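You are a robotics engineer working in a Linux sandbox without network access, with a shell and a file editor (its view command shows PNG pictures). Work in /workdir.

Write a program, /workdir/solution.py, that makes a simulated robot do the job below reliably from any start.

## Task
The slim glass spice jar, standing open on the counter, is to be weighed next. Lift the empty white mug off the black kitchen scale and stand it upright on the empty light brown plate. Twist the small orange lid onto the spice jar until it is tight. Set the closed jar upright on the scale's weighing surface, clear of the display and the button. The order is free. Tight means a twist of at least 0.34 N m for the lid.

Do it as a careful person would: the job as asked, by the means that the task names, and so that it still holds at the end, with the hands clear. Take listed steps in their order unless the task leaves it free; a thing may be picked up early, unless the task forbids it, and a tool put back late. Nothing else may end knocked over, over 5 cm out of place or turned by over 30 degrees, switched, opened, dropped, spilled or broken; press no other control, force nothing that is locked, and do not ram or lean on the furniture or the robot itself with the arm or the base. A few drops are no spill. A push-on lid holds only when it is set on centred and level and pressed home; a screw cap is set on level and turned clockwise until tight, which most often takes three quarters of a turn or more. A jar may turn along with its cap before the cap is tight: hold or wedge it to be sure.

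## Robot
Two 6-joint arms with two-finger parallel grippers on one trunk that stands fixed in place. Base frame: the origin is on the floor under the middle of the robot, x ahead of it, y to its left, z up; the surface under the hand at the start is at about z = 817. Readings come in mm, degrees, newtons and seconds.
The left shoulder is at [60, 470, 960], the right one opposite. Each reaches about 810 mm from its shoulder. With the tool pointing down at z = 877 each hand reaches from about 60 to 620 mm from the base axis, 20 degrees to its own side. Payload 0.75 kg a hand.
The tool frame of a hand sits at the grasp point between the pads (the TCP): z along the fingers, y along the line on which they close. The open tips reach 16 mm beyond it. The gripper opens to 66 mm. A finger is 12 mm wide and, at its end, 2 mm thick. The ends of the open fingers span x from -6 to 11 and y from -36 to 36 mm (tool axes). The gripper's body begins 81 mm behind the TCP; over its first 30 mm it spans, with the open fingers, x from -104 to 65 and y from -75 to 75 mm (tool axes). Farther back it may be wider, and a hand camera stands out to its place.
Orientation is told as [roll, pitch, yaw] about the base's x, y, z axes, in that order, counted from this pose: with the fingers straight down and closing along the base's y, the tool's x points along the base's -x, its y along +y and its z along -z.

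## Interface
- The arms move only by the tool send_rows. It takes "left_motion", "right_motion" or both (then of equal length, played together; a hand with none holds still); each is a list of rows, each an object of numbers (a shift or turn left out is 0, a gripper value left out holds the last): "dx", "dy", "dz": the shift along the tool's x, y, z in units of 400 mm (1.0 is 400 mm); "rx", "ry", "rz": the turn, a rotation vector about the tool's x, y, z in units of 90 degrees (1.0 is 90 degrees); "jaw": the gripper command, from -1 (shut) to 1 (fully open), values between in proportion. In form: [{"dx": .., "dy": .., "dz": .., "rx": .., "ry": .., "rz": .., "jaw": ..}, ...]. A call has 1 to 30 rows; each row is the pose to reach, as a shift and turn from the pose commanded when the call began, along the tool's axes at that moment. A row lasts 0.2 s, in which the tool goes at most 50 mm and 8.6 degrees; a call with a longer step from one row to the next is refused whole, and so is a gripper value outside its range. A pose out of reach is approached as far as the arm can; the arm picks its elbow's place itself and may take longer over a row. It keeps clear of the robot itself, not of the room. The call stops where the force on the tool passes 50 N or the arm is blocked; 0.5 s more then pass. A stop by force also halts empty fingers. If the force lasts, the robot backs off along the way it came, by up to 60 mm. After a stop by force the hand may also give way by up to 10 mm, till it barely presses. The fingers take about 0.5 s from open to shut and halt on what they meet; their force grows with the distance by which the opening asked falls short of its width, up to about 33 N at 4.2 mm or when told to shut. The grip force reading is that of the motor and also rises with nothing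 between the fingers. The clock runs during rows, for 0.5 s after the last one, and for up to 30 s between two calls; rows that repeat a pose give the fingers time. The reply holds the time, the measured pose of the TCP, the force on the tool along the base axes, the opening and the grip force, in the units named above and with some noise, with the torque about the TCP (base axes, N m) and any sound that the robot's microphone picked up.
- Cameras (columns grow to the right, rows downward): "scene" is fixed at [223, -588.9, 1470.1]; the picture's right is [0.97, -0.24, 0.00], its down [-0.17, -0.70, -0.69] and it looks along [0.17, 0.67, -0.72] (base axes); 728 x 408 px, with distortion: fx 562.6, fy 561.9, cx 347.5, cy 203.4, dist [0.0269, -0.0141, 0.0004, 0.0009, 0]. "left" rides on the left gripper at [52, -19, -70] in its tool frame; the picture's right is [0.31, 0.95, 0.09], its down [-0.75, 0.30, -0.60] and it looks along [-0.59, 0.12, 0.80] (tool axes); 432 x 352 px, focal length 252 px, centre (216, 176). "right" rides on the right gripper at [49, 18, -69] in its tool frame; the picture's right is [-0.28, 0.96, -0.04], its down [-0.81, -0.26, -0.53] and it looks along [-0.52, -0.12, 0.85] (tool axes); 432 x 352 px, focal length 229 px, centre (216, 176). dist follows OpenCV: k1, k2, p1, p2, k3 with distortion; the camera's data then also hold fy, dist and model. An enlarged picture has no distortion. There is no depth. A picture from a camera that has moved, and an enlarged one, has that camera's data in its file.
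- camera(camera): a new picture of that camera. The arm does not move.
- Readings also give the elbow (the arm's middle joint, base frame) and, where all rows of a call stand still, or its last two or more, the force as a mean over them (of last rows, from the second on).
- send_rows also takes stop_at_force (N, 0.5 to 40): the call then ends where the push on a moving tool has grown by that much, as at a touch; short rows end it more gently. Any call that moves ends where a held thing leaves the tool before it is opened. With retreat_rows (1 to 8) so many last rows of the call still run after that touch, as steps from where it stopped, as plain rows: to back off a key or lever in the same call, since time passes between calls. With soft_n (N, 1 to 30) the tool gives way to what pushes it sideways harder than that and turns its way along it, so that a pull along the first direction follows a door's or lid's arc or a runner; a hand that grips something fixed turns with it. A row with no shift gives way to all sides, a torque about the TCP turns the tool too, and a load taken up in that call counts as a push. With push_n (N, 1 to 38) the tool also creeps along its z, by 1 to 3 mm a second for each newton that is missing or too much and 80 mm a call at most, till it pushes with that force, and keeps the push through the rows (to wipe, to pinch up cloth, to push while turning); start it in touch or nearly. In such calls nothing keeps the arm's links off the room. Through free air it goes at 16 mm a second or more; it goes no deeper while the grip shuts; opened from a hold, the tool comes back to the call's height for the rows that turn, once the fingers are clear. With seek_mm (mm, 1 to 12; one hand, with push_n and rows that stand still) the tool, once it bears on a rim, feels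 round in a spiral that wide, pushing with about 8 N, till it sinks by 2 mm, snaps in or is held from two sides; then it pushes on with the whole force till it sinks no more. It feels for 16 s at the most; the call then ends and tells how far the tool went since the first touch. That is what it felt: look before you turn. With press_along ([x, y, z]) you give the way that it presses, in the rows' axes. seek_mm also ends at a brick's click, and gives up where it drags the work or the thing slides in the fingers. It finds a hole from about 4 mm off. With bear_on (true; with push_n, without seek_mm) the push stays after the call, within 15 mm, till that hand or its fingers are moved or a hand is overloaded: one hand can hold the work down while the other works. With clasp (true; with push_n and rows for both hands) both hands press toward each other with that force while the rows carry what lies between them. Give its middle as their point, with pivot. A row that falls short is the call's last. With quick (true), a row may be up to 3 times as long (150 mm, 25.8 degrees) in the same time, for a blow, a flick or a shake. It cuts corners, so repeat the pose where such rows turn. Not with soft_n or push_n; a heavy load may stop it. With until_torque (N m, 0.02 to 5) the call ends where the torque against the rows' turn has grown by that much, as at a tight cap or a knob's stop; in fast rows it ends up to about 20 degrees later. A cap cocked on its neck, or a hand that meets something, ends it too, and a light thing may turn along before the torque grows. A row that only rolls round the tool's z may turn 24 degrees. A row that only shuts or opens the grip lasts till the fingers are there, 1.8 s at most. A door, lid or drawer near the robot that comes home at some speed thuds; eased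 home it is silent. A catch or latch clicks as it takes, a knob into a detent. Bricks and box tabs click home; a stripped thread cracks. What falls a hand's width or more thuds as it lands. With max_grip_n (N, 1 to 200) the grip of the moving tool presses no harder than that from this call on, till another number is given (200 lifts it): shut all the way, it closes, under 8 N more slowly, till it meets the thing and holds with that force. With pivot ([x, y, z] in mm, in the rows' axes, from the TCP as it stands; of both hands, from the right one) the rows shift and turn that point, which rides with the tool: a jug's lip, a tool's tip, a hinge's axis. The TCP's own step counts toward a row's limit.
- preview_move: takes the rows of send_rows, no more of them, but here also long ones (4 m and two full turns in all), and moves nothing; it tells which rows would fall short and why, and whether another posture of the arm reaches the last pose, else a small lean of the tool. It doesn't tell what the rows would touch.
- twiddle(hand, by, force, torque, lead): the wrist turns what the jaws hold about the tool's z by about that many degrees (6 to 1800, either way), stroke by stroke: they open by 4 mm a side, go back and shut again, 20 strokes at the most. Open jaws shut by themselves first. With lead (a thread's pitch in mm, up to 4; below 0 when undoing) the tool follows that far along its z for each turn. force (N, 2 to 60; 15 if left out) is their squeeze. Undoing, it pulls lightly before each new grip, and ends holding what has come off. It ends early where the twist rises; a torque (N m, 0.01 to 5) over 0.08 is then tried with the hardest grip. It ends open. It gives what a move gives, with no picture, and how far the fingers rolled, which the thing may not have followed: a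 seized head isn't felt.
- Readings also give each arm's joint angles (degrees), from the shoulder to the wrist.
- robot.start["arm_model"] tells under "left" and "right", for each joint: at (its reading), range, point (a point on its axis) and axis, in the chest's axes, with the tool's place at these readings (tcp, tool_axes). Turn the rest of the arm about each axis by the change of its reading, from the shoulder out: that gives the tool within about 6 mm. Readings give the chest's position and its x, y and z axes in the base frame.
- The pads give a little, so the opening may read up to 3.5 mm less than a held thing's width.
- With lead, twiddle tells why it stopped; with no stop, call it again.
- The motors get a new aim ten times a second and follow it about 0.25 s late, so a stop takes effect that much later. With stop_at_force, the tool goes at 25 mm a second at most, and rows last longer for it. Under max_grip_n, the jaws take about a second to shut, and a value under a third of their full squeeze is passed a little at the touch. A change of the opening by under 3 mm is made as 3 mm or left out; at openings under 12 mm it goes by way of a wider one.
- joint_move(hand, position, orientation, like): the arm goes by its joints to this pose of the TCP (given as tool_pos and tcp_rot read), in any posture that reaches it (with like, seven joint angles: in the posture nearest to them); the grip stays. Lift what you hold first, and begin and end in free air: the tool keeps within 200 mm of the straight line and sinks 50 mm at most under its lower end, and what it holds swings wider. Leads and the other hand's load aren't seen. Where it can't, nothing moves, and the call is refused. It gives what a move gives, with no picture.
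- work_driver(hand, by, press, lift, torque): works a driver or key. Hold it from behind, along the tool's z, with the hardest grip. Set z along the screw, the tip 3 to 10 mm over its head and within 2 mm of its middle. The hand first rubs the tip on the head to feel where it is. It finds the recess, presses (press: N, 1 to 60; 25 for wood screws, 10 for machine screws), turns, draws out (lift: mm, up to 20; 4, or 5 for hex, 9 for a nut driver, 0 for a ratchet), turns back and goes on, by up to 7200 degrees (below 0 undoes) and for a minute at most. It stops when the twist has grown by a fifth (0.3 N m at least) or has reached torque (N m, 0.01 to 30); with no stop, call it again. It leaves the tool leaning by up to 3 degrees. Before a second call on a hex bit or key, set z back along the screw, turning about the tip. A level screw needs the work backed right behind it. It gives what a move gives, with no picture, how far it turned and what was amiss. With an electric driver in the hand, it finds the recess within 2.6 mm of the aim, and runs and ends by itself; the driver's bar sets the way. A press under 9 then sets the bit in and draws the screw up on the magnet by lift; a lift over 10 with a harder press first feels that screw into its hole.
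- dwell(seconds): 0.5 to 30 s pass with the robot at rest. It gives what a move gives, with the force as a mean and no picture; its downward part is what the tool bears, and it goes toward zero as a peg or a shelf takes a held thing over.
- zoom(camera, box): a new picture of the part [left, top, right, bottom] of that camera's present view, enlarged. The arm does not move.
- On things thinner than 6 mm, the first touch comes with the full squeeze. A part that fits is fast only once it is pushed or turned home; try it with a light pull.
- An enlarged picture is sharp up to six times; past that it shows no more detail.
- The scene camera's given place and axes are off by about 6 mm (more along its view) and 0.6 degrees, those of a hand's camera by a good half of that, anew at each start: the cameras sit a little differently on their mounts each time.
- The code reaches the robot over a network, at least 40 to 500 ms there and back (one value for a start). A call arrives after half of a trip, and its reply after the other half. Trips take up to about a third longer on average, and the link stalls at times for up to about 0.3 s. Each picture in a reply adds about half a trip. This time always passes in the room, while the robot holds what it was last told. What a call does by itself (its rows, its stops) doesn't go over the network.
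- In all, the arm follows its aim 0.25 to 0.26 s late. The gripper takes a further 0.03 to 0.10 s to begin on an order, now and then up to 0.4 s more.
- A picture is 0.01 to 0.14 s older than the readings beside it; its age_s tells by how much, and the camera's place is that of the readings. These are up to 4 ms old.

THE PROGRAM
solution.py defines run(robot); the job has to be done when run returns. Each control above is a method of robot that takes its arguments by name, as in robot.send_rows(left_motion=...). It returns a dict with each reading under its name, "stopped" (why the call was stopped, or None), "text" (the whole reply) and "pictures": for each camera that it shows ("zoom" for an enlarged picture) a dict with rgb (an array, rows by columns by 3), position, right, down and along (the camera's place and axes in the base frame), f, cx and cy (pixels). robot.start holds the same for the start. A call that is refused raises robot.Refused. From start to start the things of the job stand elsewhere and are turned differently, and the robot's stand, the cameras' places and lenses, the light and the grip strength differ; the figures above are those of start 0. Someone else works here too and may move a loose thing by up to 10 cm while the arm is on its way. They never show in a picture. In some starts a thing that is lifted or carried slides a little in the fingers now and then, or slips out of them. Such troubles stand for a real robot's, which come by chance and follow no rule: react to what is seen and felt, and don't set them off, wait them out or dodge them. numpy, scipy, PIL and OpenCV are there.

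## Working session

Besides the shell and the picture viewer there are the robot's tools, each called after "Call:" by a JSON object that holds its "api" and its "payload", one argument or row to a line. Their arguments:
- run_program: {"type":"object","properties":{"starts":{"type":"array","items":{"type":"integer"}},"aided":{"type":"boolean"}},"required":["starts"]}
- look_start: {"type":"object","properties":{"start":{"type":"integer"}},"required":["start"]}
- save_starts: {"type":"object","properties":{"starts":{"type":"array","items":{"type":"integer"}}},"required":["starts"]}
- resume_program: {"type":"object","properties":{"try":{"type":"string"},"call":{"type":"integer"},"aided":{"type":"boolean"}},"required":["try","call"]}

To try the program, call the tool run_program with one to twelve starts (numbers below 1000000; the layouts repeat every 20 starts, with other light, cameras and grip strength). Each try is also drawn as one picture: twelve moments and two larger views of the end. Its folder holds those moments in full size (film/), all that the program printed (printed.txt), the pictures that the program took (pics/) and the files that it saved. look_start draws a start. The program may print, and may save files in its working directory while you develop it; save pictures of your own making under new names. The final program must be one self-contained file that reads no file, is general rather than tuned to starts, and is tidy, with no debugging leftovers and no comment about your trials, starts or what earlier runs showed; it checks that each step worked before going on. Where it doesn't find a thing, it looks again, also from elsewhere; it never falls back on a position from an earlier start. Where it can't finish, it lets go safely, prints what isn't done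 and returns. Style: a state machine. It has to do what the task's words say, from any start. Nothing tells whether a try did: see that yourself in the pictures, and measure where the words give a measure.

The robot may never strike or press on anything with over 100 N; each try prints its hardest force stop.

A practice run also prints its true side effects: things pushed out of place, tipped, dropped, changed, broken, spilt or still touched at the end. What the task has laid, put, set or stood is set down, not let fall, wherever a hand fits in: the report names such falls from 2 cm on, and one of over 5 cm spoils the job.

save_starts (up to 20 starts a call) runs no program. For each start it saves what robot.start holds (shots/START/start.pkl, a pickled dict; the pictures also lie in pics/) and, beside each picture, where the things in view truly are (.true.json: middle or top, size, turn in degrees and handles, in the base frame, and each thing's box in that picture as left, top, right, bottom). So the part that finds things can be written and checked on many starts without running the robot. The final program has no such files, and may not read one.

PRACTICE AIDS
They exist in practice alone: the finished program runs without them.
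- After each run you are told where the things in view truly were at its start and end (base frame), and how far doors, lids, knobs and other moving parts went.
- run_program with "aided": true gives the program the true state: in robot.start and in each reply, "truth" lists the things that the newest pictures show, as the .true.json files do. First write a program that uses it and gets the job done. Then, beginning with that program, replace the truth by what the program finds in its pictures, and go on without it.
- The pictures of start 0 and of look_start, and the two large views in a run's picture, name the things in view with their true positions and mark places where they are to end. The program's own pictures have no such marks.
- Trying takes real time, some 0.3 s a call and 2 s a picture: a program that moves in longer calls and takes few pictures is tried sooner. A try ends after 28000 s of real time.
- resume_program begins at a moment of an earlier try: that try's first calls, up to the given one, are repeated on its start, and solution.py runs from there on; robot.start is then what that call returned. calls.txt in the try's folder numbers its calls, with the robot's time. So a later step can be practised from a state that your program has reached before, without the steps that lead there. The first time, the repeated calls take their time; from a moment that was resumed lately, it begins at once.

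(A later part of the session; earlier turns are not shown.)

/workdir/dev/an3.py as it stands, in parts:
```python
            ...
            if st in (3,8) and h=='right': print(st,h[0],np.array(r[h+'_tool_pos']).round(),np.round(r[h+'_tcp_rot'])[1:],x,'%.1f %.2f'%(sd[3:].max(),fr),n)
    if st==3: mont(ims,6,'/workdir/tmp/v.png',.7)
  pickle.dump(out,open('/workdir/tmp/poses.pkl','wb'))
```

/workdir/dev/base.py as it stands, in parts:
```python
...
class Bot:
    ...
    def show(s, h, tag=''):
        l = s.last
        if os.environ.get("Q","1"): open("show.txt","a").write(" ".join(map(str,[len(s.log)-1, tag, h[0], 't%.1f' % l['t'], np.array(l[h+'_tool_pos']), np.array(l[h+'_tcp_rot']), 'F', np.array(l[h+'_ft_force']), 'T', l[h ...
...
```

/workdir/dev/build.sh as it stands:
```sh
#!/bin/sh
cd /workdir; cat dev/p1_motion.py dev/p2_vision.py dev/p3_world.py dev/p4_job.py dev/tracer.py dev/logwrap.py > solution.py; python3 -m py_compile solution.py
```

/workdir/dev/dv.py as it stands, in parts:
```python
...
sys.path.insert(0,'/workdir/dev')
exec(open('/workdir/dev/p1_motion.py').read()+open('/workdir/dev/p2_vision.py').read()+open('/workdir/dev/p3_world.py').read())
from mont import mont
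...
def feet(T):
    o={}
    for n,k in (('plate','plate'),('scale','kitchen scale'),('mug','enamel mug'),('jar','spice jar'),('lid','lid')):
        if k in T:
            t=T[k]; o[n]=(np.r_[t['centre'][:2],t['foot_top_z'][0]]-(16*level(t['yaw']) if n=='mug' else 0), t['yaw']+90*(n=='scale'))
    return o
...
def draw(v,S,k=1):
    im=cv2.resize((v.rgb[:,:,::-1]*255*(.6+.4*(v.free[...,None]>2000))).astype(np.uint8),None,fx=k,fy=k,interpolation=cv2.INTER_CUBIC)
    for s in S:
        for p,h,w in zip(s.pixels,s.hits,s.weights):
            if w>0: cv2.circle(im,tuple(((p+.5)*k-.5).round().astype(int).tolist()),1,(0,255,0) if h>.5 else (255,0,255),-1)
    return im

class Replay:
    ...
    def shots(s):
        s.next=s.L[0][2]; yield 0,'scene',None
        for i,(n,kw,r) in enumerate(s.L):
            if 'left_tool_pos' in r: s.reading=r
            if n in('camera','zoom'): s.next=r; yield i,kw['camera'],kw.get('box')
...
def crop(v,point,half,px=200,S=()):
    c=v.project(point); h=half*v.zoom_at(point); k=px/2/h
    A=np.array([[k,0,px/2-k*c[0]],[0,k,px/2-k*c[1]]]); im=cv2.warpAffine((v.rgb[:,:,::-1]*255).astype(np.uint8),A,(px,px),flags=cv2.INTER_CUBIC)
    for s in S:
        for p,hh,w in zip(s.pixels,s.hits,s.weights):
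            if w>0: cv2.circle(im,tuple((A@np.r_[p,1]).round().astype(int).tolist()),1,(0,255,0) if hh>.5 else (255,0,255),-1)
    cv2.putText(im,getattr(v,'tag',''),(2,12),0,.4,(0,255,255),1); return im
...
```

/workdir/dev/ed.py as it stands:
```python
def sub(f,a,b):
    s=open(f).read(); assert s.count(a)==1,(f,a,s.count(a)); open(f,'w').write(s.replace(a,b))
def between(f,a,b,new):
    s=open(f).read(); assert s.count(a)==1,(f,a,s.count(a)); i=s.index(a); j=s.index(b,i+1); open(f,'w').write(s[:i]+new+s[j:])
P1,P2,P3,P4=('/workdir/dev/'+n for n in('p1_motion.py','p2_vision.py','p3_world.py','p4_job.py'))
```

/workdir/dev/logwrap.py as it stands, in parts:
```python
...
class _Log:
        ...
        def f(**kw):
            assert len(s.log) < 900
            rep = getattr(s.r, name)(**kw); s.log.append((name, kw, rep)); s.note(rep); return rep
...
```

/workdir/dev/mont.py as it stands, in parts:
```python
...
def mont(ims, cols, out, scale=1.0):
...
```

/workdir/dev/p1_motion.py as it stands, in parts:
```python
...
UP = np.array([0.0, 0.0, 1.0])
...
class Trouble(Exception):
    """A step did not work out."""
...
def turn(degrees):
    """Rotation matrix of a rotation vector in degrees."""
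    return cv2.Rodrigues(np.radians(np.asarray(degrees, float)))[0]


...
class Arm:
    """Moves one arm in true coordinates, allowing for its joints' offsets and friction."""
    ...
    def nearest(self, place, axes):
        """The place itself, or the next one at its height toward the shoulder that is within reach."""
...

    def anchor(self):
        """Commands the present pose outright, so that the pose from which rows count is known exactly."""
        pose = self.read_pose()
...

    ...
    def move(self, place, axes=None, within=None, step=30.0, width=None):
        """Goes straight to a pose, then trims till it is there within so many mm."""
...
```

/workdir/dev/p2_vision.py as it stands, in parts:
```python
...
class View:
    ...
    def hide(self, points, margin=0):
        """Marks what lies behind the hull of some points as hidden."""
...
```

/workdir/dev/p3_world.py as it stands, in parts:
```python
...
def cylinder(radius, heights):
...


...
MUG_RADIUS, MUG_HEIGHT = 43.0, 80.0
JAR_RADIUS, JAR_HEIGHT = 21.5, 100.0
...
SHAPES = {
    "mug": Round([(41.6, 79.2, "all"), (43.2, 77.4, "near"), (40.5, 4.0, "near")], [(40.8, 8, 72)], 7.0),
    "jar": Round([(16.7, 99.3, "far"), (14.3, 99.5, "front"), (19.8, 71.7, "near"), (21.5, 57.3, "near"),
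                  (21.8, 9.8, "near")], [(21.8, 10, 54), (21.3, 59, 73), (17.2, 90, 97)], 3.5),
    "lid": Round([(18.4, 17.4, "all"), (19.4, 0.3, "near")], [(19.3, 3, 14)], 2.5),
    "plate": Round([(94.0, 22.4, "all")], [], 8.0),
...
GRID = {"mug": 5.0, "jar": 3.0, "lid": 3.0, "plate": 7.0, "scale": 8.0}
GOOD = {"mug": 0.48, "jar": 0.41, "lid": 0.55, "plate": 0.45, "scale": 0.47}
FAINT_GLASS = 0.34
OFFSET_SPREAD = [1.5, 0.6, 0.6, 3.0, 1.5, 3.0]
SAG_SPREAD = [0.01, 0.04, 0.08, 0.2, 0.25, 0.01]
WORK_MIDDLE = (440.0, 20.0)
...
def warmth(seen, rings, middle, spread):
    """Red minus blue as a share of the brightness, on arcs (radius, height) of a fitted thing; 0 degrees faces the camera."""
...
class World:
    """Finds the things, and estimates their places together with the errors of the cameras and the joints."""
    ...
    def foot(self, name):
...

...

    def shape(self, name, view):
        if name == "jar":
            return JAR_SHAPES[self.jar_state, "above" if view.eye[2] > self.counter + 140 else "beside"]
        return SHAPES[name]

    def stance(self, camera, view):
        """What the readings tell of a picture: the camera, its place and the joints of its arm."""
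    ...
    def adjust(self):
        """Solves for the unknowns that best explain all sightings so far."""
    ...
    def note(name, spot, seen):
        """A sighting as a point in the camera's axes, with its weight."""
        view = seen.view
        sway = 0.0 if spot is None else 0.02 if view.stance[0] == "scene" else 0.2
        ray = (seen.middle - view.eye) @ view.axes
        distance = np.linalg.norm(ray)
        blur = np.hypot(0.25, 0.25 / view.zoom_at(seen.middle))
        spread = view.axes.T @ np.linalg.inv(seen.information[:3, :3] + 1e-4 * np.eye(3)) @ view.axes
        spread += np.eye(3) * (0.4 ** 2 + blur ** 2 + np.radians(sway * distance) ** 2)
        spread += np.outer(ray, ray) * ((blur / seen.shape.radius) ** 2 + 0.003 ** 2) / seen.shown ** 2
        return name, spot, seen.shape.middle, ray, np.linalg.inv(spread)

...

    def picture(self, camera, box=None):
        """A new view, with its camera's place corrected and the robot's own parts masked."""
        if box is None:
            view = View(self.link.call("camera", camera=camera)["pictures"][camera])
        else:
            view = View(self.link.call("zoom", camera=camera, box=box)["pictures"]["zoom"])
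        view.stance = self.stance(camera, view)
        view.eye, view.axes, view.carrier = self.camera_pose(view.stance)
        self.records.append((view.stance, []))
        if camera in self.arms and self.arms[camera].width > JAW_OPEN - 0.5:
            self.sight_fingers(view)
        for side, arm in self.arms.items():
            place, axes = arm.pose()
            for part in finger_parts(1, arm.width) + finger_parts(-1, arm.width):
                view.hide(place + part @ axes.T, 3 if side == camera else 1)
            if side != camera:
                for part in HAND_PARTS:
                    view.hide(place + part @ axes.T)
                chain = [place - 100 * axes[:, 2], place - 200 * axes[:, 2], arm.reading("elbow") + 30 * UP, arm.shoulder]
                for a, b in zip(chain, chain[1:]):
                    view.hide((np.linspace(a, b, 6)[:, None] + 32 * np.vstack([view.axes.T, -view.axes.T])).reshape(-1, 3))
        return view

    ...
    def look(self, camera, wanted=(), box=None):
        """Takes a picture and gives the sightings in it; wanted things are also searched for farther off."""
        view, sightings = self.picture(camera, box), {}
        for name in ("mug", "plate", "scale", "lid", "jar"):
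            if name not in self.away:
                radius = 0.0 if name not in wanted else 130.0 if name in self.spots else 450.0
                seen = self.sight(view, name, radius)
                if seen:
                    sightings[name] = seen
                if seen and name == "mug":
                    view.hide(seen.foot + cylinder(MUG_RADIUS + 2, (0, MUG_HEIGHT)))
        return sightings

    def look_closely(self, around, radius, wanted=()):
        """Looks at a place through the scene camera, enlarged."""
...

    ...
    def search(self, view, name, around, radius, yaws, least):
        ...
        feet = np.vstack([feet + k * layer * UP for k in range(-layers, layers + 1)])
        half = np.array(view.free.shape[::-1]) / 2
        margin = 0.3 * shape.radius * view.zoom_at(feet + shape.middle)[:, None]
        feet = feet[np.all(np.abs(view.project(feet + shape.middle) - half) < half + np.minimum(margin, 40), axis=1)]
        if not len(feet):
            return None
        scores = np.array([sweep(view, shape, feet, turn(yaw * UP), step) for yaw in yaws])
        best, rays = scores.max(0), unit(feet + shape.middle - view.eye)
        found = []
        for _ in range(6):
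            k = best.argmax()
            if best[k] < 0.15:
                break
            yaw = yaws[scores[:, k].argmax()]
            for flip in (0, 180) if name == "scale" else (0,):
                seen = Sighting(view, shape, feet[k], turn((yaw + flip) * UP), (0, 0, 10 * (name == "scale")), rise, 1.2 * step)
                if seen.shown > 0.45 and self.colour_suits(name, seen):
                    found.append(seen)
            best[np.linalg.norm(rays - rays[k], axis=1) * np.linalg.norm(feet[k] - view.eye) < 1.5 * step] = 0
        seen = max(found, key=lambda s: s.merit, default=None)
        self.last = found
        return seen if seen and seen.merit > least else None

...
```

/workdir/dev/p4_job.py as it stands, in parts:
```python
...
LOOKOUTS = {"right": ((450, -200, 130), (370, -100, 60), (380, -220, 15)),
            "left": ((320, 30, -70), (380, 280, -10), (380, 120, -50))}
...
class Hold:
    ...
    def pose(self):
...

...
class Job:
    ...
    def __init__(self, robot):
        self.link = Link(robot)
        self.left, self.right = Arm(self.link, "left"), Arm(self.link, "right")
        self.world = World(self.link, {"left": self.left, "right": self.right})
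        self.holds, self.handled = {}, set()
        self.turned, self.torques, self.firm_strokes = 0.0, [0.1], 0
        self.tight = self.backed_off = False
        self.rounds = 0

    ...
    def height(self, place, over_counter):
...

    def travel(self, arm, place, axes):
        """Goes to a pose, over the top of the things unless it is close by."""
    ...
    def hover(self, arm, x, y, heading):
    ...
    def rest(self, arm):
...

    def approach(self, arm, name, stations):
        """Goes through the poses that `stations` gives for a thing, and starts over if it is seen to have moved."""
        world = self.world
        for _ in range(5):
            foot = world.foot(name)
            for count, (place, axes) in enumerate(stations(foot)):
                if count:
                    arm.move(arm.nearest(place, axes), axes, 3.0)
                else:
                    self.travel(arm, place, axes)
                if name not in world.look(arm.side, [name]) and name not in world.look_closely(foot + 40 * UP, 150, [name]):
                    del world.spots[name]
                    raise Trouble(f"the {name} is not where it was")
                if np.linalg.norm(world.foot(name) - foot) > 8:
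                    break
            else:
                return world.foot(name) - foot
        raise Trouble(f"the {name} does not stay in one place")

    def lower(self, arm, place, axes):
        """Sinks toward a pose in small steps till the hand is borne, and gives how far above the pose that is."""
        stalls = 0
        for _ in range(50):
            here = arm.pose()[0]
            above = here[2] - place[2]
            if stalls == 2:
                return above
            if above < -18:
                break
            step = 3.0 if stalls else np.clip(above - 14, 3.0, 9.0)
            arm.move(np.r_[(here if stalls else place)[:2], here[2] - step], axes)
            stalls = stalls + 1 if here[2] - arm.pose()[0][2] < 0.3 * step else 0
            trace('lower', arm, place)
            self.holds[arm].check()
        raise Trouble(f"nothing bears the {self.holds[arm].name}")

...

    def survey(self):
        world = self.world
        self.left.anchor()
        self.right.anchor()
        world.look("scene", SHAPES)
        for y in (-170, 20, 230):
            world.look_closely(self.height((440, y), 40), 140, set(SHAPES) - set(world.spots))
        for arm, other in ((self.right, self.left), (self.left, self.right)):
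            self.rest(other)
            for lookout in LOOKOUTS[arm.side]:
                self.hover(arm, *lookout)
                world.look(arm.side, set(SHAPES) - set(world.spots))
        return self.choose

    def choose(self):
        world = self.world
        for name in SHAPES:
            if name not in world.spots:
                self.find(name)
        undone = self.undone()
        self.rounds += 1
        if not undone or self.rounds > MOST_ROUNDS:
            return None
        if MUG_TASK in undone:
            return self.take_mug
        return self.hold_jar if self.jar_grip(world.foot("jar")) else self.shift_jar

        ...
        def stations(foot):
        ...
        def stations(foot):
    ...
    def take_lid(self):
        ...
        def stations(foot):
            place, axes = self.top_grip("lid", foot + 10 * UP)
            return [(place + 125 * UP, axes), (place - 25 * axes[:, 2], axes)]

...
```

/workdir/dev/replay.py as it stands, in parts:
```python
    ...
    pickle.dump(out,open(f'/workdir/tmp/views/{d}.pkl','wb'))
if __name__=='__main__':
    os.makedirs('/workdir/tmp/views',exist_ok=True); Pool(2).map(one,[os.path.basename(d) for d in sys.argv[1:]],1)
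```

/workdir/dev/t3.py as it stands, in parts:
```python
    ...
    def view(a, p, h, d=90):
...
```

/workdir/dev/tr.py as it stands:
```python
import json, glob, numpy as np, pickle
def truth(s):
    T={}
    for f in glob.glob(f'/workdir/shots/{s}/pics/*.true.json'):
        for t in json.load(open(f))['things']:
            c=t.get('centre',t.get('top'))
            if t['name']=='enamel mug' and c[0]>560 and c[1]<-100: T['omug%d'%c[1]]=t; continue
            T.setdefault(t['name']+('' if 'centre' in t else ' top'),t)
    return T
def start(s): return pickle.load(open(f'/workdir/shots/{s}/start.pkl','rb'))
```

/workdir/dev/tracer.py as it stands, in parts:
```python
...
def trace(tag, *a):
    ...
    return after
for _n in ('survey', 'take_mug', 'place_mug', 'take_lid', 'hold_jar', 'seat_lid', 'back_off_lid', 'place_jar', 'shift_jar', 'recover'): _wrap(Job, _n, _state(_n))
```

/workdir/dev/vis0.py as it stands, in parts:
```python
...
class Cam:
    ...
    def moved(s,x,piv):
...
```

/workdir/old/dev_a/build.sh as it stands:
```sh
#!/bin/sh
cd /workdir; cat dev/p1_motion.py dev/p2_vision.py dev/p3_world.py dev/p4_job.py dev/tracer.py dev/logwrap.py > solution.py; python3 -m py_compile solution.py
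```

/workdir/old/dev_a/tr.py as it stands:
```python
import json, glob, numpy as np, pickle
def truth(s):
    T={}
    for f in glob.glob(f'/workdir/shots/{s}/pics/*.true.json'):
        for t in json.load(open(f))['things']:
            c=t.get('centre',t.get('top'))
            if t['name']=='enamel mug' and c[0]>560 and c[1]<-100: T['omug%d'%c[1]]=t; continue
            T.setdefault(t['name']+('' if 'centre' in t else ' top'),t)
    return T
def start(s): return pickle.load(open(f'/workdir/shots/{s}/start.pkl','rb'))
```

```bash
cd /workdir/dev && cat > an33.py <<'E'
# replay the survey of a run with the current vision code
import sys; from dv import *
d=sys.argv[1]; L=pickle.load(open(f'/workdir/runs/{d}/log.pkl','rb')); T={}
for _,_,r in L[:21]: note(T,r)
F=feet(T)
R=Replay(L); arms={s:Arm(R,s) for s in('left','right')}; w=World(R,arms)
osearch=w.search
def search(view,name,around,radius,yaws,least):
    w.last=[]
    r=osearch(view,name,around,radius,yaws,least)
    if view.stance[0]==sys.argv[2]:
        b=max(w.last,key=lambda s:s.merit,default=None)
        print('   ',name,'r%.0f'%radius,'OK' if r else '--',*(['m%.2f sh%.2f'%(b.merit,b.shown),b.foot-around] if b else []))
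        b=osearch(view,name,around,130,yaws,0.1)
        if b: print('        wide m%.2f sh%.2f'%(b.merit,b.shown),b.foot-around)
    return r
w.search=search
for i,cam,box in R.shots():
    if i==0: continue
    if i>int(sys.argv[3]): break
    print(i,cam)
    r=w.look(cam,set(SHAPES)-set(w.spots),box)
    if cam in arms: print('  ',[n[0] for n in w.records[-1][1]],w.values[w.mounts[cam]],w.values[w.offsets[cam]][:6])
E
python3 an33.py 024_start74 right 14
```

```text
3 scene
4 scene
5 scene
6 scene
9 right
    mug r105 -- m0.46 sh0.84 [ 17.6  -3.1 -11.6]
        wide m0.46 sh0.84 [ 17.6  -3.1 -11.6]
    plate r120 -- m0.43 sh0.60 [ 39.  -33.4 -25.1]
        wide m0.43 sh0.60 [ 39.  -33.4 -25.1]
    scale r108 -- m0.44 sh0.83 [14.2 -9.6 16.5]
        wide m0.44 sh0.83 [14.2 -9.6 16.5]
    lid r98 --
        wide m0.33 sh1.00 [ 37.4 113.   48.3]
    jar r99 --
   [] [0. 0. 0. 0. 0. 0.] [0. 0. 0. 0. 0. 0.]
11 right
    mug r100 -- m0.47 sh1.00 [12.3  3.9  6.5]
        wide m0.47 sh1.00 [12.3  3.9  6.5]
    plate r120 OK m0.54 sh0.60 [ 55.1  52.2 -51.9]
        wide m0.54 sh0.60 [ 55.1  52.2 -51.9]
    scale r91 -- m0.46 sh0.81 [ 7.9 34.7 19.6]
        wide m0.46 sh0.81 [ 7.9 34.7 19.6]
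    lid r98 --
    jar r87 --
   ['fingers', 'plate'] [ 0.3  0.5 -0.7 -0.1  0.   0. ] [-0.  -0.6 -0.5  3.9 -1.5 -0.2]
13 right
    mug r88 -- m0.17 sh0.49 [ 4.3 -6.4  0.3]
        wide m0.17 sh0.49 [ 4.3 -6.4  0.3]
    plate r120 --
    scale r90 -- m0.23 sh0.45 [69.3 17.5 22.4]
        wide m0.26 sh0.55 [108.5  33.3 -22.8]
    lid r88 -- m0.55 sh1.00 [21.6 26.6  2. ]
        wide m0.55 sh1.00 [21.6 26.6  2. ]
    jar r84 --
   ['fingers'] [ 0.3  0.5 -0.7 -0.1  0.   0. ] [-0.  -0.6 -0.5  3.9 -1.5 -0.2]
```

```bash
cd /workdir/dev && cp p3_world.py /workdir/tmp/p3_base.py && sed -i "s#open('/workdir/dev/p3_world.py')#open(__import__('os').environ.get('P3','/workdir/dev/p3_world.py'))#" dv.py && sed -i "s#if os.path.exists(p+'/show.txt') and#if os.path.exists(p+'/log.pkl') and#" an34.py && cat > /tmp/e.py <<'E'
from ed import *
sub(P3,'''    def picture(self, camera, box=None):''','''    def wobble(self, view):
        """The doubt, in degrees, that an arm's joints leave in how its camera is turned."""
        slopes = view.carrier[2]
        if slopes is None:
            return 0.0
        offsets = self.offsets[view.stance[0]]
        return np.sqrt(np.trace(slopes[3:] @ self.covariance[np.ix_(offsets, offsets)] @ slopes[3:].T) / 3)

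    def picture(self, camera, box=None):''')
sub(P3,'''        found = []
        for _ in range(6):
            k = best.argmax()''','''        found, play = [], (self.wobble(view), self.wobble(view), 10 * (name == "scale"))
        for _ in range(6):
            k = best.argmax()''')
sub(P3,'''turn((yaw + flip) * UP), (0, 0, 10 * (name == "scale")), rise, 1.2 * step)''','''turn((yaw + flip) * UP), play, rise, 1.2 * step)''')
sub(P3,'''for name in ("mug", "plate", "scale", "lid", "jar"):''','''for name in ("mug", "scale", "lid", "jar", "plate"):''')
E
PYTHONPATH=. python3 /tmp/e.py; python3 an33.py 024_start74 right 14 | grep -v wide; (python3 an34.py 1.3 1 0 > /workdir/tmp/play.txt 2>&1; P3=/workdir/tmp/p3_base.py python3 an34.py 1.3 1 0 > /workdir/tmp/base.txt 2>&1; cat /workdir/tmp/play.txt /workdir/tmp/base.txt)
```

```text
3 scene
4 scene
5 scene
6 scene
9 right
    mug r105 OK m0.55 sh0.82 [18.7 -6.8 -6.1]
    scale r57 -- m0.44 sh0.79 [-1.4 -6.9 -1.9]
    lid r63 --
    jar r62 -- m0.20 sh0.49 [31.3 -5.6 -0.1]
    plate r78 -- m0.23 sh0.51 [  4.1 -19.9  -1. ]
   ['mug'] [ 0.2  0.1 -0.4 -0.   0.  -0. ] [ 0.3 -0.1 -0.   1.3  0.4 -0.8]
11 right
    mug r58 OK m0.52 sh1.00 [1.9 6.  5.4]
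    scale r48 OK m0.50 sh0.66 [-2.8  0.2 -3. ]
    lid r46 --
    jar r40 --
    plate r58 OK m0.60 sh0.56 [ 22.7  16.7 -23.4]
   ['fingers', 'mug', 'scale', 'plate'] [ 0.3  0.5 -0.6 -0.1 -0.1 -0.1] [ 0.2 -0.2  0.   3.8  0.5 -1.6]
13 right
    mug r36 --
    scale r37 --
    lid r35 OK m0.77 sh1.00 [ 4.2 -2.7  5.4]
    jar r31 --
    plate r41 --
   ['fingers', 'lid'] [ 0.4  0.7 -0.8  0.1 -0.1 -0.1] [-0.8 -0.2  0.2  4.7  1.  -2.4]
Still running in the background as job /tmp/bash_jobs.1000/8d790fd6d2d8 (pid 7382).
```

```bash
cat /workdir/tmp/play.txt /workdir/tmp/base.txt
```

```text
42 plain: median [1.7 1. ] over8 [1 1]
stress: median [2.3 1.2] over8 [4 1] of 42
left mean [ 0.   0.1 -0.1 -0.1  0.   0.1] sd [0.7 0.2 0.1 1.6 1.  1.6] max [1.4 0.6 0.5 3.7 2.1 4.5]
right mean [ 0.1  0.1  0.   0.1 -0.5 -0. ] sd [0.8 0.1 0.1 2.4 1.  2.1] max [1.8 0.3 0.4 6.  3.1 4.2]
17 ('40', 0, [3, 1], 's') ('40', 1, [5, 1], 's') ('42', 0, [2, 2], 's') ('49', 0, [2, 1], 's') ('49', 1, [2, 1], 's') ('54', 1, [77, 0], '') ('60', 1, [2, 1], 's') ('61', 1, [1, 11], '') ('63', 1, [99, 2], '') ('67', 0, [2, 10], '') ('73', 0, [2, 1], 's') ('73', 1, [3, 2], 's') ('76', 0, [77, 1], '') ('76', 1, [77, 2], '') ('79', 0, [1, 1], 's') ('79', 1, [3, 3], 's') ('81', 1, [77, 1], 's')
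42 plain: median [1.8 1. ] over8 [1 1]
stress: median [2.6 1.6] over8 [7 6] of 42
left mean [-0.   0.1 -0.1 -0.1  0.   0. ] sd [0.7 0.2 0.1 1.6 1.1 1.6] max [1.4 0.6 0.5 3.6 2.1 4.5]
right mean [ 0.1  0.1 -0.   0.1 -0.6  0. ] sd [0.7 0.2 0.2 2.3 0.9 2.1] max [1.7 0.8 0.6 5.1 3.  4.2]
17 ('41', 1, [77, 17], 'l') ('42', 0, [1, 1], 's') ('52', 1, [3, 77], '') ('49', 1, [14, 77], 'l') ('54', 1, [77, 8], 'p') ('60', 1, [2, 2], 's') ('61', 1, [3, 9], '') ('63', 1, [99, 4], '') ('68', 1, [77, 2], '') ('73', 0, [3, 2], 's') ('73', 1, [7, 6], 'ps') ('74', 0, [5, 77], 'p') ('76', 0, [77, 1], '') ('76', 1, [77, 77], '') ('79', 0, [2, 1], 's') ('79', 1, [3, 4], 's') ('81', 1, [77, 0], 's')
```

```bash
cd /workdir/dev && cat > an35.py <<'E'
import sys; from dv import *
ims=[]
for d in sys.argv[1:]:
    L,n,_=pickle.load(open(glob.glob(f'/workdir/tmp/surv/*_start{d}.pkl')[-1],'rb'))
    R=Replay(L); arms={s:Arm(R,s) for s in('left','right')}; w=World(R,arms); su=w.surprise; o=[]
    def surprise(name,seen):
        x=su(name,seen)
        if 10<x<1e9:
            o.append('%s%s x%.0f m%.2f sh%.2f %s'%(tag,name,x,seen.merit,seen.shown,(seen.foot-w.foot(name)).round()))
            if x>20: ims.append(draw(seen.view,[seen])[:352,:432]); cv2.putText(ims[-1],d+' '+tag,(3,14),0,.5,(0,255,255))
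        return x
    w.surprise=surprise
    for i,cam,box in R.shots():
        tag='%d%s '%(i,cam[0])
        if i>n: w.away={'mug'}
        if i: w.look(cam,set(SHAPES)-set(w.spots),box)
    print(d,*o,sep=' | ')
mont([np.ascontiguousarray(i) for i in ims[:8]],4,'/workdir/tmp/v.png')
E
python3 an35.py 40 42 49 73 79 67 74
```

```text
40 | 2s scale x66 m0.66 sh0.45 [14.  3. -4.] | 20l scale x20 m0.55 sh0.47 [  9.  -5. -14.]
42 | 23l scale x27 m0.55 sh0.45 [ 18.  -2. -16.]
49 | 2s scale x150 m0.63 sh0.59 [ -5. -24.  -3.]
73 | 6s scale x88 m0.53 sh0.47 [ 2.  9. -1.] | 9r scale x20 m0.56 sh0.77 [ -6. -13.  -2.] | 9r lid x14 m0.85 sh1.00 [-2. 14. -2.]
79 | 6s scale x27 m0.50 sh0.65 [ 0.  4. -1.]
67
74 | 11r plate x19 m0.60 sh0.56 [ 23.  17. -23.]
```

View /workdir/tmp/v.png

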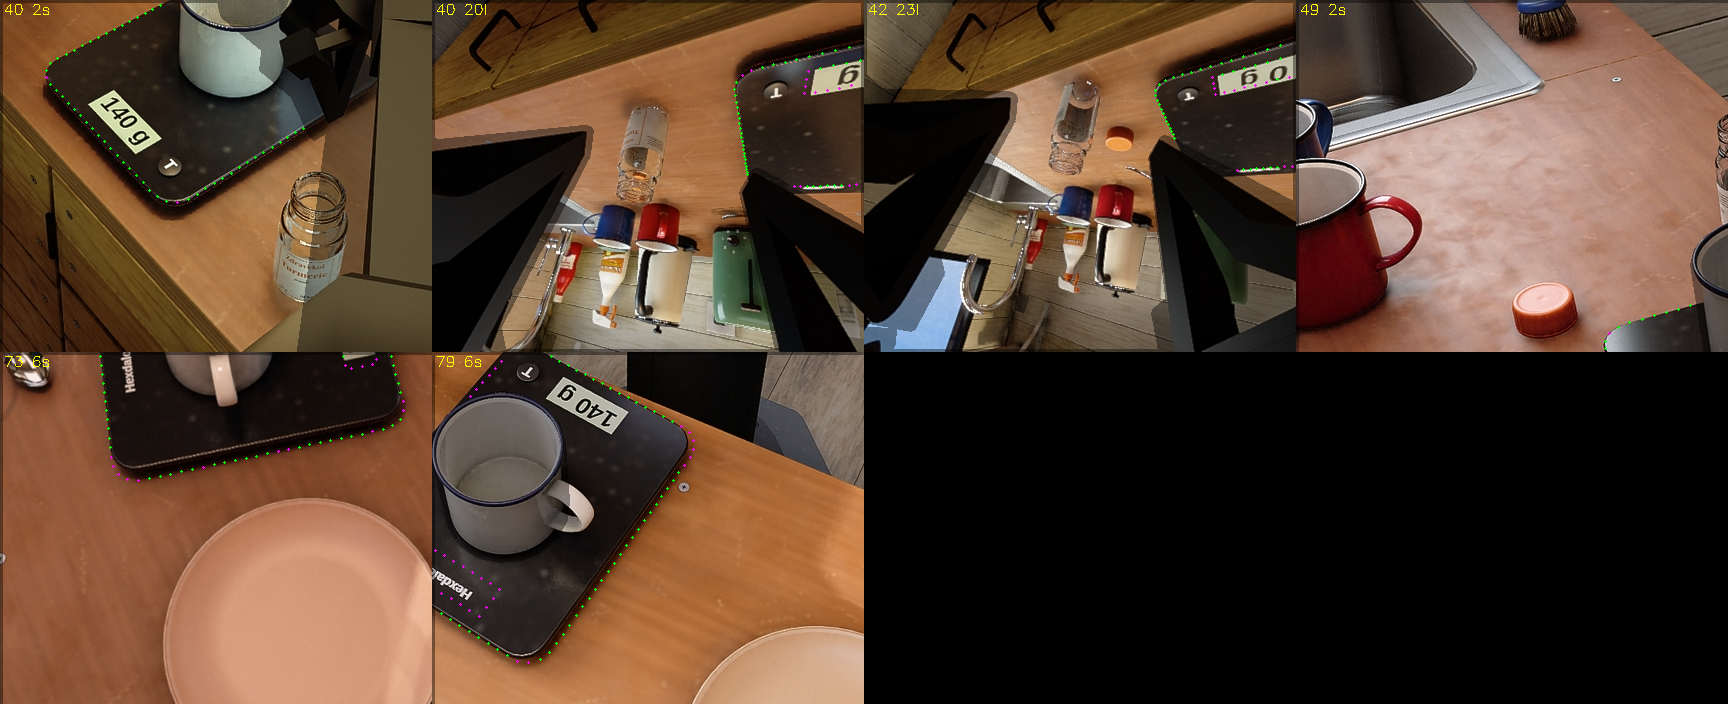

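```bash
cd /workdir/dev && cat > /tmp/e.py <<'E'
from ed import *
sub(P3,'''        spread += np.eye(3) * (0.4 ** 2 + blur ** 2 + np.radians(sway * distance) ** 2)
''','''        vague = 0.4 + VAGUE.get(name, 0.0) / seen.shown ** 2
        spread += np.eye(3) * (vague ** 2 + blur ** 2 + np.radians(sway * distance) ** 2)
''')
sub(P3,'''FAINT_GLASS = 0.34
''','''FAINT_GLASS = 0.34
VAGUE = {"plate": 0.8, "scale": 1.4}
''')
sub(P3,'''    def shape(self, name, view):''','''    def forget(self, camera):
        """Drops all that was learnt from a camera."""
        self.records = [record for record in self.records if record[0][0] != camera]
        self.adjust()

    def shape(self, name, view):''')
between(P4,'    def approach(self','    def lower(self','''    def approach(self, arm, name, stations):
        """Looks at a thing from the ever closer poses that `stations` gives, and starts over if it is seen to have moved."""
        world = self.world
        for _ in range(5):
            foot, sighted = world.foot(name), False
            poses = stations(foot)
            self.travel(arm, *poses[0])
            for count, (place, axes) in enumerate(poses):
                if count == len(poses) - 1 and not sighted:
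                    self.uncalibrated.append(arm)
                    raise Trouble(f"the {arm.side} hand's camera does not show the {name}")
                if count:
                    arm.move(arm.nearest(place, axes), axes, 3.0)
                expected = foot - arm.pose()[0]
                if name in world.look(arm.side, [name]):
                    sighted = True
                elif name not in world.look_closely(foot + 40 * UP, 150, [name]):
                    del world.spots[name]
                    raise Trouble(f"the {name} is not where it was")
                if np.linalg.norm(world.foot(name) - arm.pose()[0] - expected) > 8:
                    break
            else:
                return
        raise Trouble(f"the {name} does not stay in one place")

''')
between(P4,'    def survey(self):','        for name in SHAPES:\n            if name not in world.spots','''    def survey(self):
        """Looks for all things with the scene camera."""
        world = self.world
        self.left.anchor()
        self.right.anchor()
        world.look("scene", SHAPES)
        for y in (-170, 20, 230):
            world.look_closely(self.height((WORK_MIDDLE[0], y), 40), 140, set(SHAPES) - set(world.spots))
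        return self.choose

    def calibrate(self):
        """Learns an arm's errors from how its camera shows the things in several postures."""
        world, arm = self.world, self.uncalibrated.pop()
        self.rest(self.left if arm is self.right else self.right)
        world.forget(arm.side)
        for lookout in LOOKOUTS[arm.side]:
            self.hover(arm, *lookout)
            world.look(arm.side, set(SHAPES) - set(world.spots))
        return self.choose

    def choose(self):
        """Picks the next step from what is known and what is still to do."""
        world = self.world
        if self.uncalibrated:
            return self.calibrate
''')
sub(P4,'''        self.holds, self.handled = {}, set()
''','''        self.uncalibrated = [self.left, self.right]
        self.holds, self.handled = {}, set()
''')
sub('/workdir/dev/tracer.py',"for _n in ('survey',","for _n in ('calibrate',")
s=open('an34.py').read().replace("if '== survey' in l][0]","if '== survey' in l or '== calibrate' in l][:2][-1]"); open('an34.py','w').write(s)
E
PYTHONPATH=. python3 /tmp/e.py; sh build.sh; timeout 570 python3 an34.py 1.3 1 0
```

```text
42 plain: median [1.7 1.1] over8 [1 0]
stress: median [2.2 1.3] over8 [5 1] of 42
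left mean [-0.   0.1 -0.1 -0.   0.   0.1] sd [0.7 0.2 0.1 1.6 1.  1.6] max [1.5 0.5 0.3 3.6 1.9 4.5]
right mean [ 0.1  0.1  0.   0.2 -0.5 -0. ] sd [0.9 0.1 0.1 2.4 1.  2.1] max [2.1 0.4 0.4 6.3 3.  4.2]
7 ('40', 1, [77, 2], '') ('54', 1, [10, 1], '') ('63', 1, [99, 1], '') ('68', 1, [77, 6], '') ('70', 1, [2, 77], '') ('76', 0, [77, 2], '') ('76', 1, [77, 2], '')
```

```bash
cd /workdir/dev && cat > an36.py <<'E'
import sys; from an34 import *
ol=World.look
for d in sys.argv[1:]:
    L,n,_=pickle.load(open(glob.glob(f'/workdir/tmp/surv/*_start{d}.pkl')[-1],'rb'))
    World.look=ol
    rng=np.random.default_rng(int(d)); o,c,off=play(L,n,{'left':0,'right':0})
    ex={s:off[s]-1.3*np.clip(rng.normal(size=6),-2.2,2.2)*OFFSET_SPREAD for s in off}
    print(d,{s:(off[s],ex[s]) for s in off})
    def look(w,cam,*a):
        b={n:w.foot(n) for n in w.spots}; r=ol(w,cam,*a)
        if cam!='scene': print('  ',cam,*['%s%.0f/%.0f'%(n,100*s.merit,100*s.shown) for n,s in r.items()],w.values[w.offsets[cam][:6]])
        return r
    World.look=look; play(L,n,ex)
E
python3 an36.py 70 68
```

```text
70 {'left': (array([ 0.5,  0.2,  0. , -2.1,  1.8, -1. ]), array([ 0.7,  1. , -0.7, -0.3, -0.9,  4.7])), 'right': (array([ 1.8,  0.4, -0.1, -3.4, -0.8, -2.1]), array([ 0.9,  0.4, -0.6, -0.2, -1.3, -8. ]))}
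   right scale56/63 [ 0.4  0.4 -0.6 -2.2 -1.4 -7.3]
   right mug66/100 scale62/48 jar51/100 [ 1.   0.2 -0.5 -2.4 -0.3 -3.2]
   right jar48/77 [ 1.3  0.2 -0.5 -3.  -0.4 -2.9]
   left mug53/88 scale51/75 jar65/100 [ 0.7  0.9 -0.5 -2.1  1.  -0.3]
   left plate86/100 [ 0.3  0.8 -0.5 -1.8  1.2 -0.8]
   left mug67/100 scale63/76 [ 0.5  0.8 -0.6 -2.1  1.4 -0.6]
   left scale56/72 jar44/100 [ 0.2  0.8 -0.6 -1.8  1.6 -1. ]
   right scale64/64 [ 1.4  0.4 -0.4 -3.4 -0.6 -2.7]
68 {'left': (array([ 0.3,  0.1, -0.1,  0.3, -0.1, -4.5]), array([-3.3, -0.5, -0.7,  0.3, -2.7, -7.7])), 'right': (array([ 1.3, -0. , -0.1, -4. ,  0. ,  2.5]), array([ 1.2, -0.3,  1.1, -7.3, -1. , 10.5]))}
   right mug54/53 scale50/82 lid75/65 jar52/100 [ 2.5 -0.5  0.9 -7.1 -1.5  5. ]
   right mug53/77 lid56/100 jar42/52 plate78/100 [ 1.6 -0.6  1.  -5.4  0.1  3.2]
   right scale53/60 lid74/100 jar47/100 [ 1.8 -0.5  1.  -5.2  0.   3.5]
   left scale66/86 lid69/100 [-2.1 -0.  -0.3  3.9 -0.9 -6.5]
   left plate59/53 [-2.1 -0.1 -0.3  3.7 -0.7 -6.7]
   left mug49/100 scale51/45 plate58/78 [-1.5 -0.1 -0.3  2.5 -0.6 -7. ]
   left lid58/100 [-0.5  0.  -0.2  1.3 -1.  -6. ]
   right scale59/64 lid78/100 jar51/97 [ 1.2 -0.3  0.8 -4.5 -0.4  2.8]
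```

```bash
cd /workdir/dev && cat > an37.py <<'E'
# margins of the lid at the first station
import sys; from an34 import *
def one(f):
    L,n,_=pickle.load(open(f,'rb')); R=Replay(L); arms={s:Arm(R,s) for s in('left','right')}; w=World(R,arms)
    for i,cam,box in R.shots():
        if 0<i<=n and cam!='left': w.look(cam,set(SHAPES)-set(w.spots),box)
    v=w.picture('right'); T={}; note(T,L[-1][2]); w.colour_suits=lambda *a:True
    s=w.search(v,'lid',feet(T)['lid'][0],20,[0],0.1); tones=warmth(s,((7,18),(14,18),(19,12),(19,6)),0,80)
    pickle.dump((v,s.foot),open(f.replace('surv','lidv'),'wb'))
    return f.split('start')[1][:-4],s.merit,np.percentile(tones,80),crop(v,s.middle,35,160,[s])
if __name__=='__main__':
    os.makedirs('/workdir/tmp/lidv',exist_ok=True)
    A=Pool(2).map(one,sorted(glob.glob('/workdir/tmp/surv/*.pkl')),1)
    print('merit',*['%s:%.2f'%a[:2] for a in sorted(A,key=lambda a:a[1])[:10]]); print('warm',*['%s:%.2f'%(a[0],a[2]) for a in sorted(A,key=lambda a:a[2])[:10]])
    mont([a[3] for a in sorted(A,key=lambda a:a[1])[:6]+sorted(A,key=lambda a:a[2])[:6]],6,'/workdir/tmp/v.png')
E
sed -n '40,50p' dv.py; sed -i 's/v=w.picture(.right.);/v=w.picture("right"); v.tag=f.split("start")[1][:-4];/' an37.py; time python3 an37.py
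```

```text
    A=np.array([[k,0,px/2-k*c[0]],[0,k,px/2-k*c[1]]]); im=cv2.warpAffine((v.rgb[:,:,::-1]*255).astype(np.uint8),A,(px,px),flags=cv2.INTER_CUBIC)
    for s in S:
        for p,hh,w in zip(s.pixels,s.hits,s.weights):
            if w>0: cv2.circle(im,tuple((A@np.r_[p,1]).round().astype(int).tolist()),1,(0,255,0) if hh>.5 else (255,0,255),-1)
    cv2.putText(im,getattr(v,'tag',''),(2,12),0,.4,(0,255,255),1); return im
def views(pat='*'):
    for f in sorted(glob.glob(f'/workdir/tmp/views/{pat}.pkl')):
        for c in pickle.load(open(f,'rb')): yield c
def mkview(c):
    v=View(c['p']); v.eye,v.axes,v.carrier,v.tag=c['eye'],c['axes'],c['carrier'],c['tag']; v.free=c['free'].astype(np.float32); return v
def bare(c):
merit 53:0.70 76:0.71 50:0.75 44:0.78 54:0.79 64:0.79 49:0.81 73:0.82 81:0.82 46:0.82
warm 65:0.38 79:0.38 57:0.41 80:0.43 59:0.44 50:0.44 70:0.45 75:0.45 66:0.46 43:0.47
real	4m7.414s
user	7m43.288s
sys	0m22.227s
```

View /workdir/tmp/v.png

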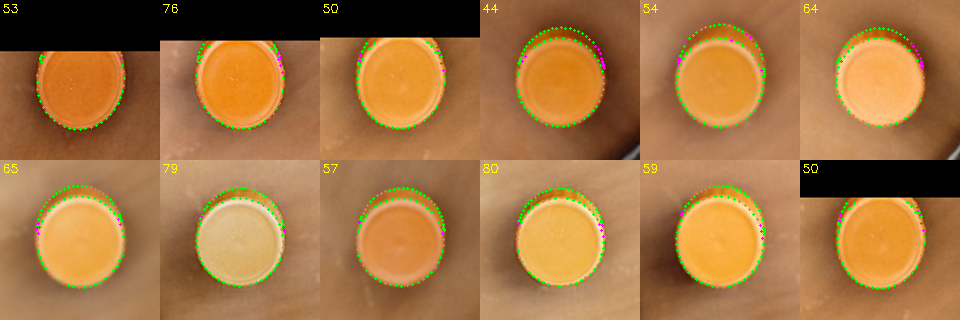

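```bash
cd /workdir/dev && sed -i "s/        if cam!='scene': print/        print('     lid',w.foot('lid') if 'lid' in w.spots else None, '%.2f'%r['lid'].merit if 'lid' in r else '')\n        if cam=='scene' and 'lid' in r: cv2.imwrite('\/workdir\/tmp\/v.png',draw(r['lid'].view,r.values()))\n        if 0: print/" an36.py && python3 an36.py 70 | cut -c1-60; head -3 /workdir/runs/023_start70/show.txt
```

```text
70 {'left': (array([ 0.5,  0.2,  0. , -2.1,  1.8, -1. ]), ar
     lid None 
     lid None 
     lid [390.1 -82.4 827. ] 0.58
     lid [389.9 -82.7 827.2] 
     lid [387.8 -81.8 828.7] 
     lid [398.6 -79.  823.5] 
     lid [400.3 -78.3 823.6] 
     lid [400.5 -81.4 822.1] 
     lid [402.2 -80.  819.5] 
     lid [402.6 -79.3 819. ] 
     lid [402.6 -79.1 818.6] 
     lid [402.2 -79.2 818.8] 
3   look scene mug60 plate90 scale69 lid59 jar46
4   look scene mug72 lid60 jar67
5   look scene mug81 scale59 lid60 jar68
```

View /workdir/tmp/v.png

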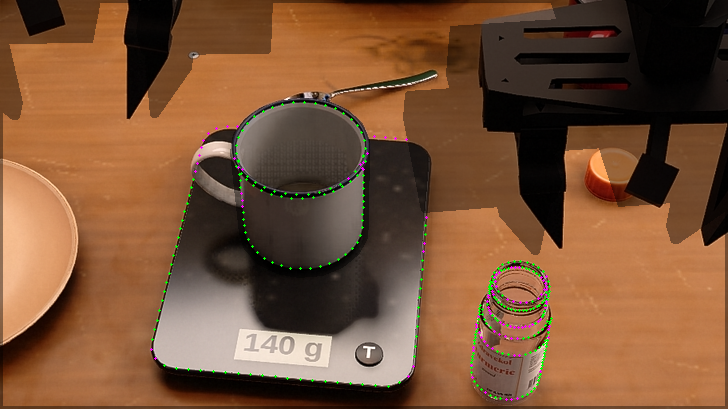

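```bash
cd /workdir/dev && cat > /tmp/e.py <<'E'
from ed import *
sub(P3,'''for name in ("mug", "scale", "lid", "jar", "plate"):''','''for name in ("mug", "scale", "jar", "lid", "plate"):''')
sub(P3,'''                if seen and name == "mug":
                    view.hide(seen.foot + cylinder(MUG_RADIUS + 2, (0, MUG_HEIGHT)))
''','''                if name in TALL and name in self.spots:
                    view.hide(self.foot(name) + TALL[name])
''')
sub(P3,'''FAINT_GLASS = 0.34
''','''FAINT_GLASS = 0.34
TALL = {"mug": cylinder(MUG_RADIUS + 2, (0, MUG_HEIGHT)), "jar": cylinder(JAR_RADIUS, (0, JAR_HEIGHT))}
''')
sub(P3,'"lid": 0.55,','"lid": 0.6,')
sub(P4,'''                    self.uncalibrated.append(arm)
''','''                    del world.spots[name]
                    self.uncalibrated.append(arm)
''')
sub(P4,'''return [(place + 125 * UP, axes), (place - 25 * axes[:, 2], axes)]''','''return [(place + 125 * UP + 25 * axes[:, 0], axes), (place - 28 * axes[:, 2], axes)]''')
E
PYTHONPATH=. python3 /tmp/e.py; sh build.sh; timeout 570 python3 an34.py 1.3 1 1
```

```text
42 plain: median [1.9 1.2] over8 [1 0]
stress: median [2.3 1.3] over8 [7 2] of 42
left mean [-0.   0.1 -0.1 -0.1  0.   0.1] sd [0.7 0.2 0.1 1.6 1.  1.6] max [1.5 0.5 0.3 3.6 1.9 4.6]
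right mean [ 0.1  0.1  0.   0.1 -0.5  0. ] sd [0.8 0.1 0.1 2.4 1.  2.1] max [2.  0.4 0.4 5.9 3.  4.2]
8 ('59', 1, [77, 3], '') ('60', 1, [9, 61], 'l') ('63', 1, [99, 14], '') ('68', 1, [77, 1], '') ('71', 1, [77, 6], '') ('76', 0, [77, 2], '') ('76', 1, [77, 2], '') ('80', 1, [10, 1], '')
```

```bash
cd /workdir/runs && python3 - <<'E'
import glob,re
o=[]
for d in sorted(glob.glob('01[7-9]_*')+glob.glob('02*_*')):
    S=open(d+'/show.txt').read().splitlines()
    k=[i for i,l in enumerate(S) if '== hold_jar' in l]
    if not k: continue
    ls=[l for l in S[:k[0]] if 'look left' in l][-4:]
    m=[int((re.findall(r' jar(\d+)',l) or [0])[0]) for l in ls]; o.append((min(m),d[1:4]+d[9:],m))
print(len(o)); print(*[(d,m) for _,d,m in sorted(o)[:14]])
E
cd ../dev; cat > an36.py <<'E'
import sys; from an34 import *
ol=World.look; ims=[]
for d in sys.argv[2:]:
    L,n,_=pickle.load(open(glob.glob(f'/workdir/tmp/surv/*_start{d}.pkl')[-1],'rb'))
    World.look=ol
    rng=np.random.default_rng(int(d)+1000*int(sys.argv[1])); o,c,off=play(L,n,{'left':0,'right':0})
    ex={s:off[s]-1.3*np.clip(rng.normal(size=6),-2.2,2.2)*OFFSET_SPREAD for s in off}
    print(d,*[(s,str(off[s]),str(ex[s])) for s in off])
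    def look(w,cam,*a):
        r=ol(w,cam,*a)
        print('  ',cam,*['%s%.0f/%.0f'%(n,100*s.merit,100*s.shown) for n,s in r.items()],w.values[w.offsets[cam][:6]] if cam!='scene' else '')
        return r
    World.look=look; play(L,n,ex)
E
python3 an36.py 1 60 63
```

```text
50
('24_76', [0, 37, 43, 40]) ('17_42', [41, 35, 44, 41]) ('24_79', [41, 36, 45, 43]) ('17_40', [37, 51, 52, 62]) ('19_42', [40, 37, 39, 44]) ('19_51', [37, 39, 48, 50]) ('20_68', [37, 40, 42, 43]) ('22_62', [43, 37, 48, 48]) ('24_77', [37, 44, 48, 45]) ('18_57', [38, 51, 53, 60]) ('24_71', [42, 39, 38, 45]) ('18_59', [46, 39, 45, 46]) ('17_45', [40, 55, 61, 66]) ('20_78', [43, 40, 53, 57])
60 ('left', '[-0.6 -0.  -0.   2.1  0.5 -0.3]', '[-2.9  0.5  0.4  4.4  4.8  5.2]') ('right', '[ 0.5 -0.  -0.  -0.8 -1.4  3.7]', '[ 3.2  1.1  0.1  7.8 -3.3  2.3]')
   scene mug54/56 scale67/73 jar56/100 plate78/71 
   scene mug63/52 scale61/47 jar66/100 
   scene mug72/58 scale62/48 
   scene plate75/74 
   right plate63/57 [ 2.7  0.9  0.1  8.4 -3.2  1.7]
   right [ 2.7  0.9  0.1  8.4 -3.2  1.7]
   right [ 2.8  0.9  0.1  8.5 -3.3  1.7]
   left scale57/70 jar43/100 lid66/100 [-1.4  0.1  0.   5.3  3.5 -0.5]
   left plate56/96 [-1.3  0.2  0.1  4.1  2.2 -1.4]
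   left mug75/100 scale66/70 [-1.   0.2  0.1  3.3  2.1 -1.3]
   left jar42/100 [-0.2  0.3  0.1  2.1  1.6 -0.1]
   right lid70/100 [ 2.6  0.9  0.   8.6 -3.6  2.5]
63 ('left', '[ 0.2  0.3 -0.1  0.4 -0.8  3.3]', '[-1.7  0.9  0.8 -2.3  1.1  1.1]') ('right', '[ 0.7  0.3  0.2 -2.7 -0.6 -2.2]', '[-2.1  1.3 -0.3  5.8  2.1 -7.3]')
   scene mug69/100 scale75/84 lid76/100 plate78/67 
   scene mug75/100 scale62/64 lid86/100 
   scene mug73/100 scale64/83 lid87/100 
   scene plate83/69 
   right [-2.1  1.3 -0.3  5.8  2.1 -7.3]
   right [-2.1  1.3 -0.3  5.8  2.1 -7.3]
   right lid61/100 [-3.   1.2 -0.5  2.2  0.7 -7.7]
   left mug56/99 [-0.4  0.8  0.6  0.2  0.3 -0.2]
   left plate54/68 [ 0.4  0.9  0.4 -0.3 -0.8  2.2]
   left scale50/62 plate84/72 [ 0.1  0.8  0.4  0.7 -0.4  3.3]
   right lid72/100 [-0.8  1.2 -0.5 -0.5  1.  -6.2]
```

```bash
cd /workdir/runs && python3 - <<'E'
import glob,re,sys,cv2
sys.path.insert(0,'../dev'); from mont import mont
ims=[]
for d in ('024_start76','024_start79','020_start68'):
    S=open(d+'/show.txt').read().splitlines()
    k=[i for i,l in enumerate(S) if '== hold_jar' in l]
    for l in [l for l in S[:k[0]] if 'look left' in l][-4:]: ims.append(cv2.imread(d+'/v%03dl.jpg'%int(l.split()[0])))
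mont(ims,4,'/workdir/tmp/v.png')
E
```

```text
(no output)
```

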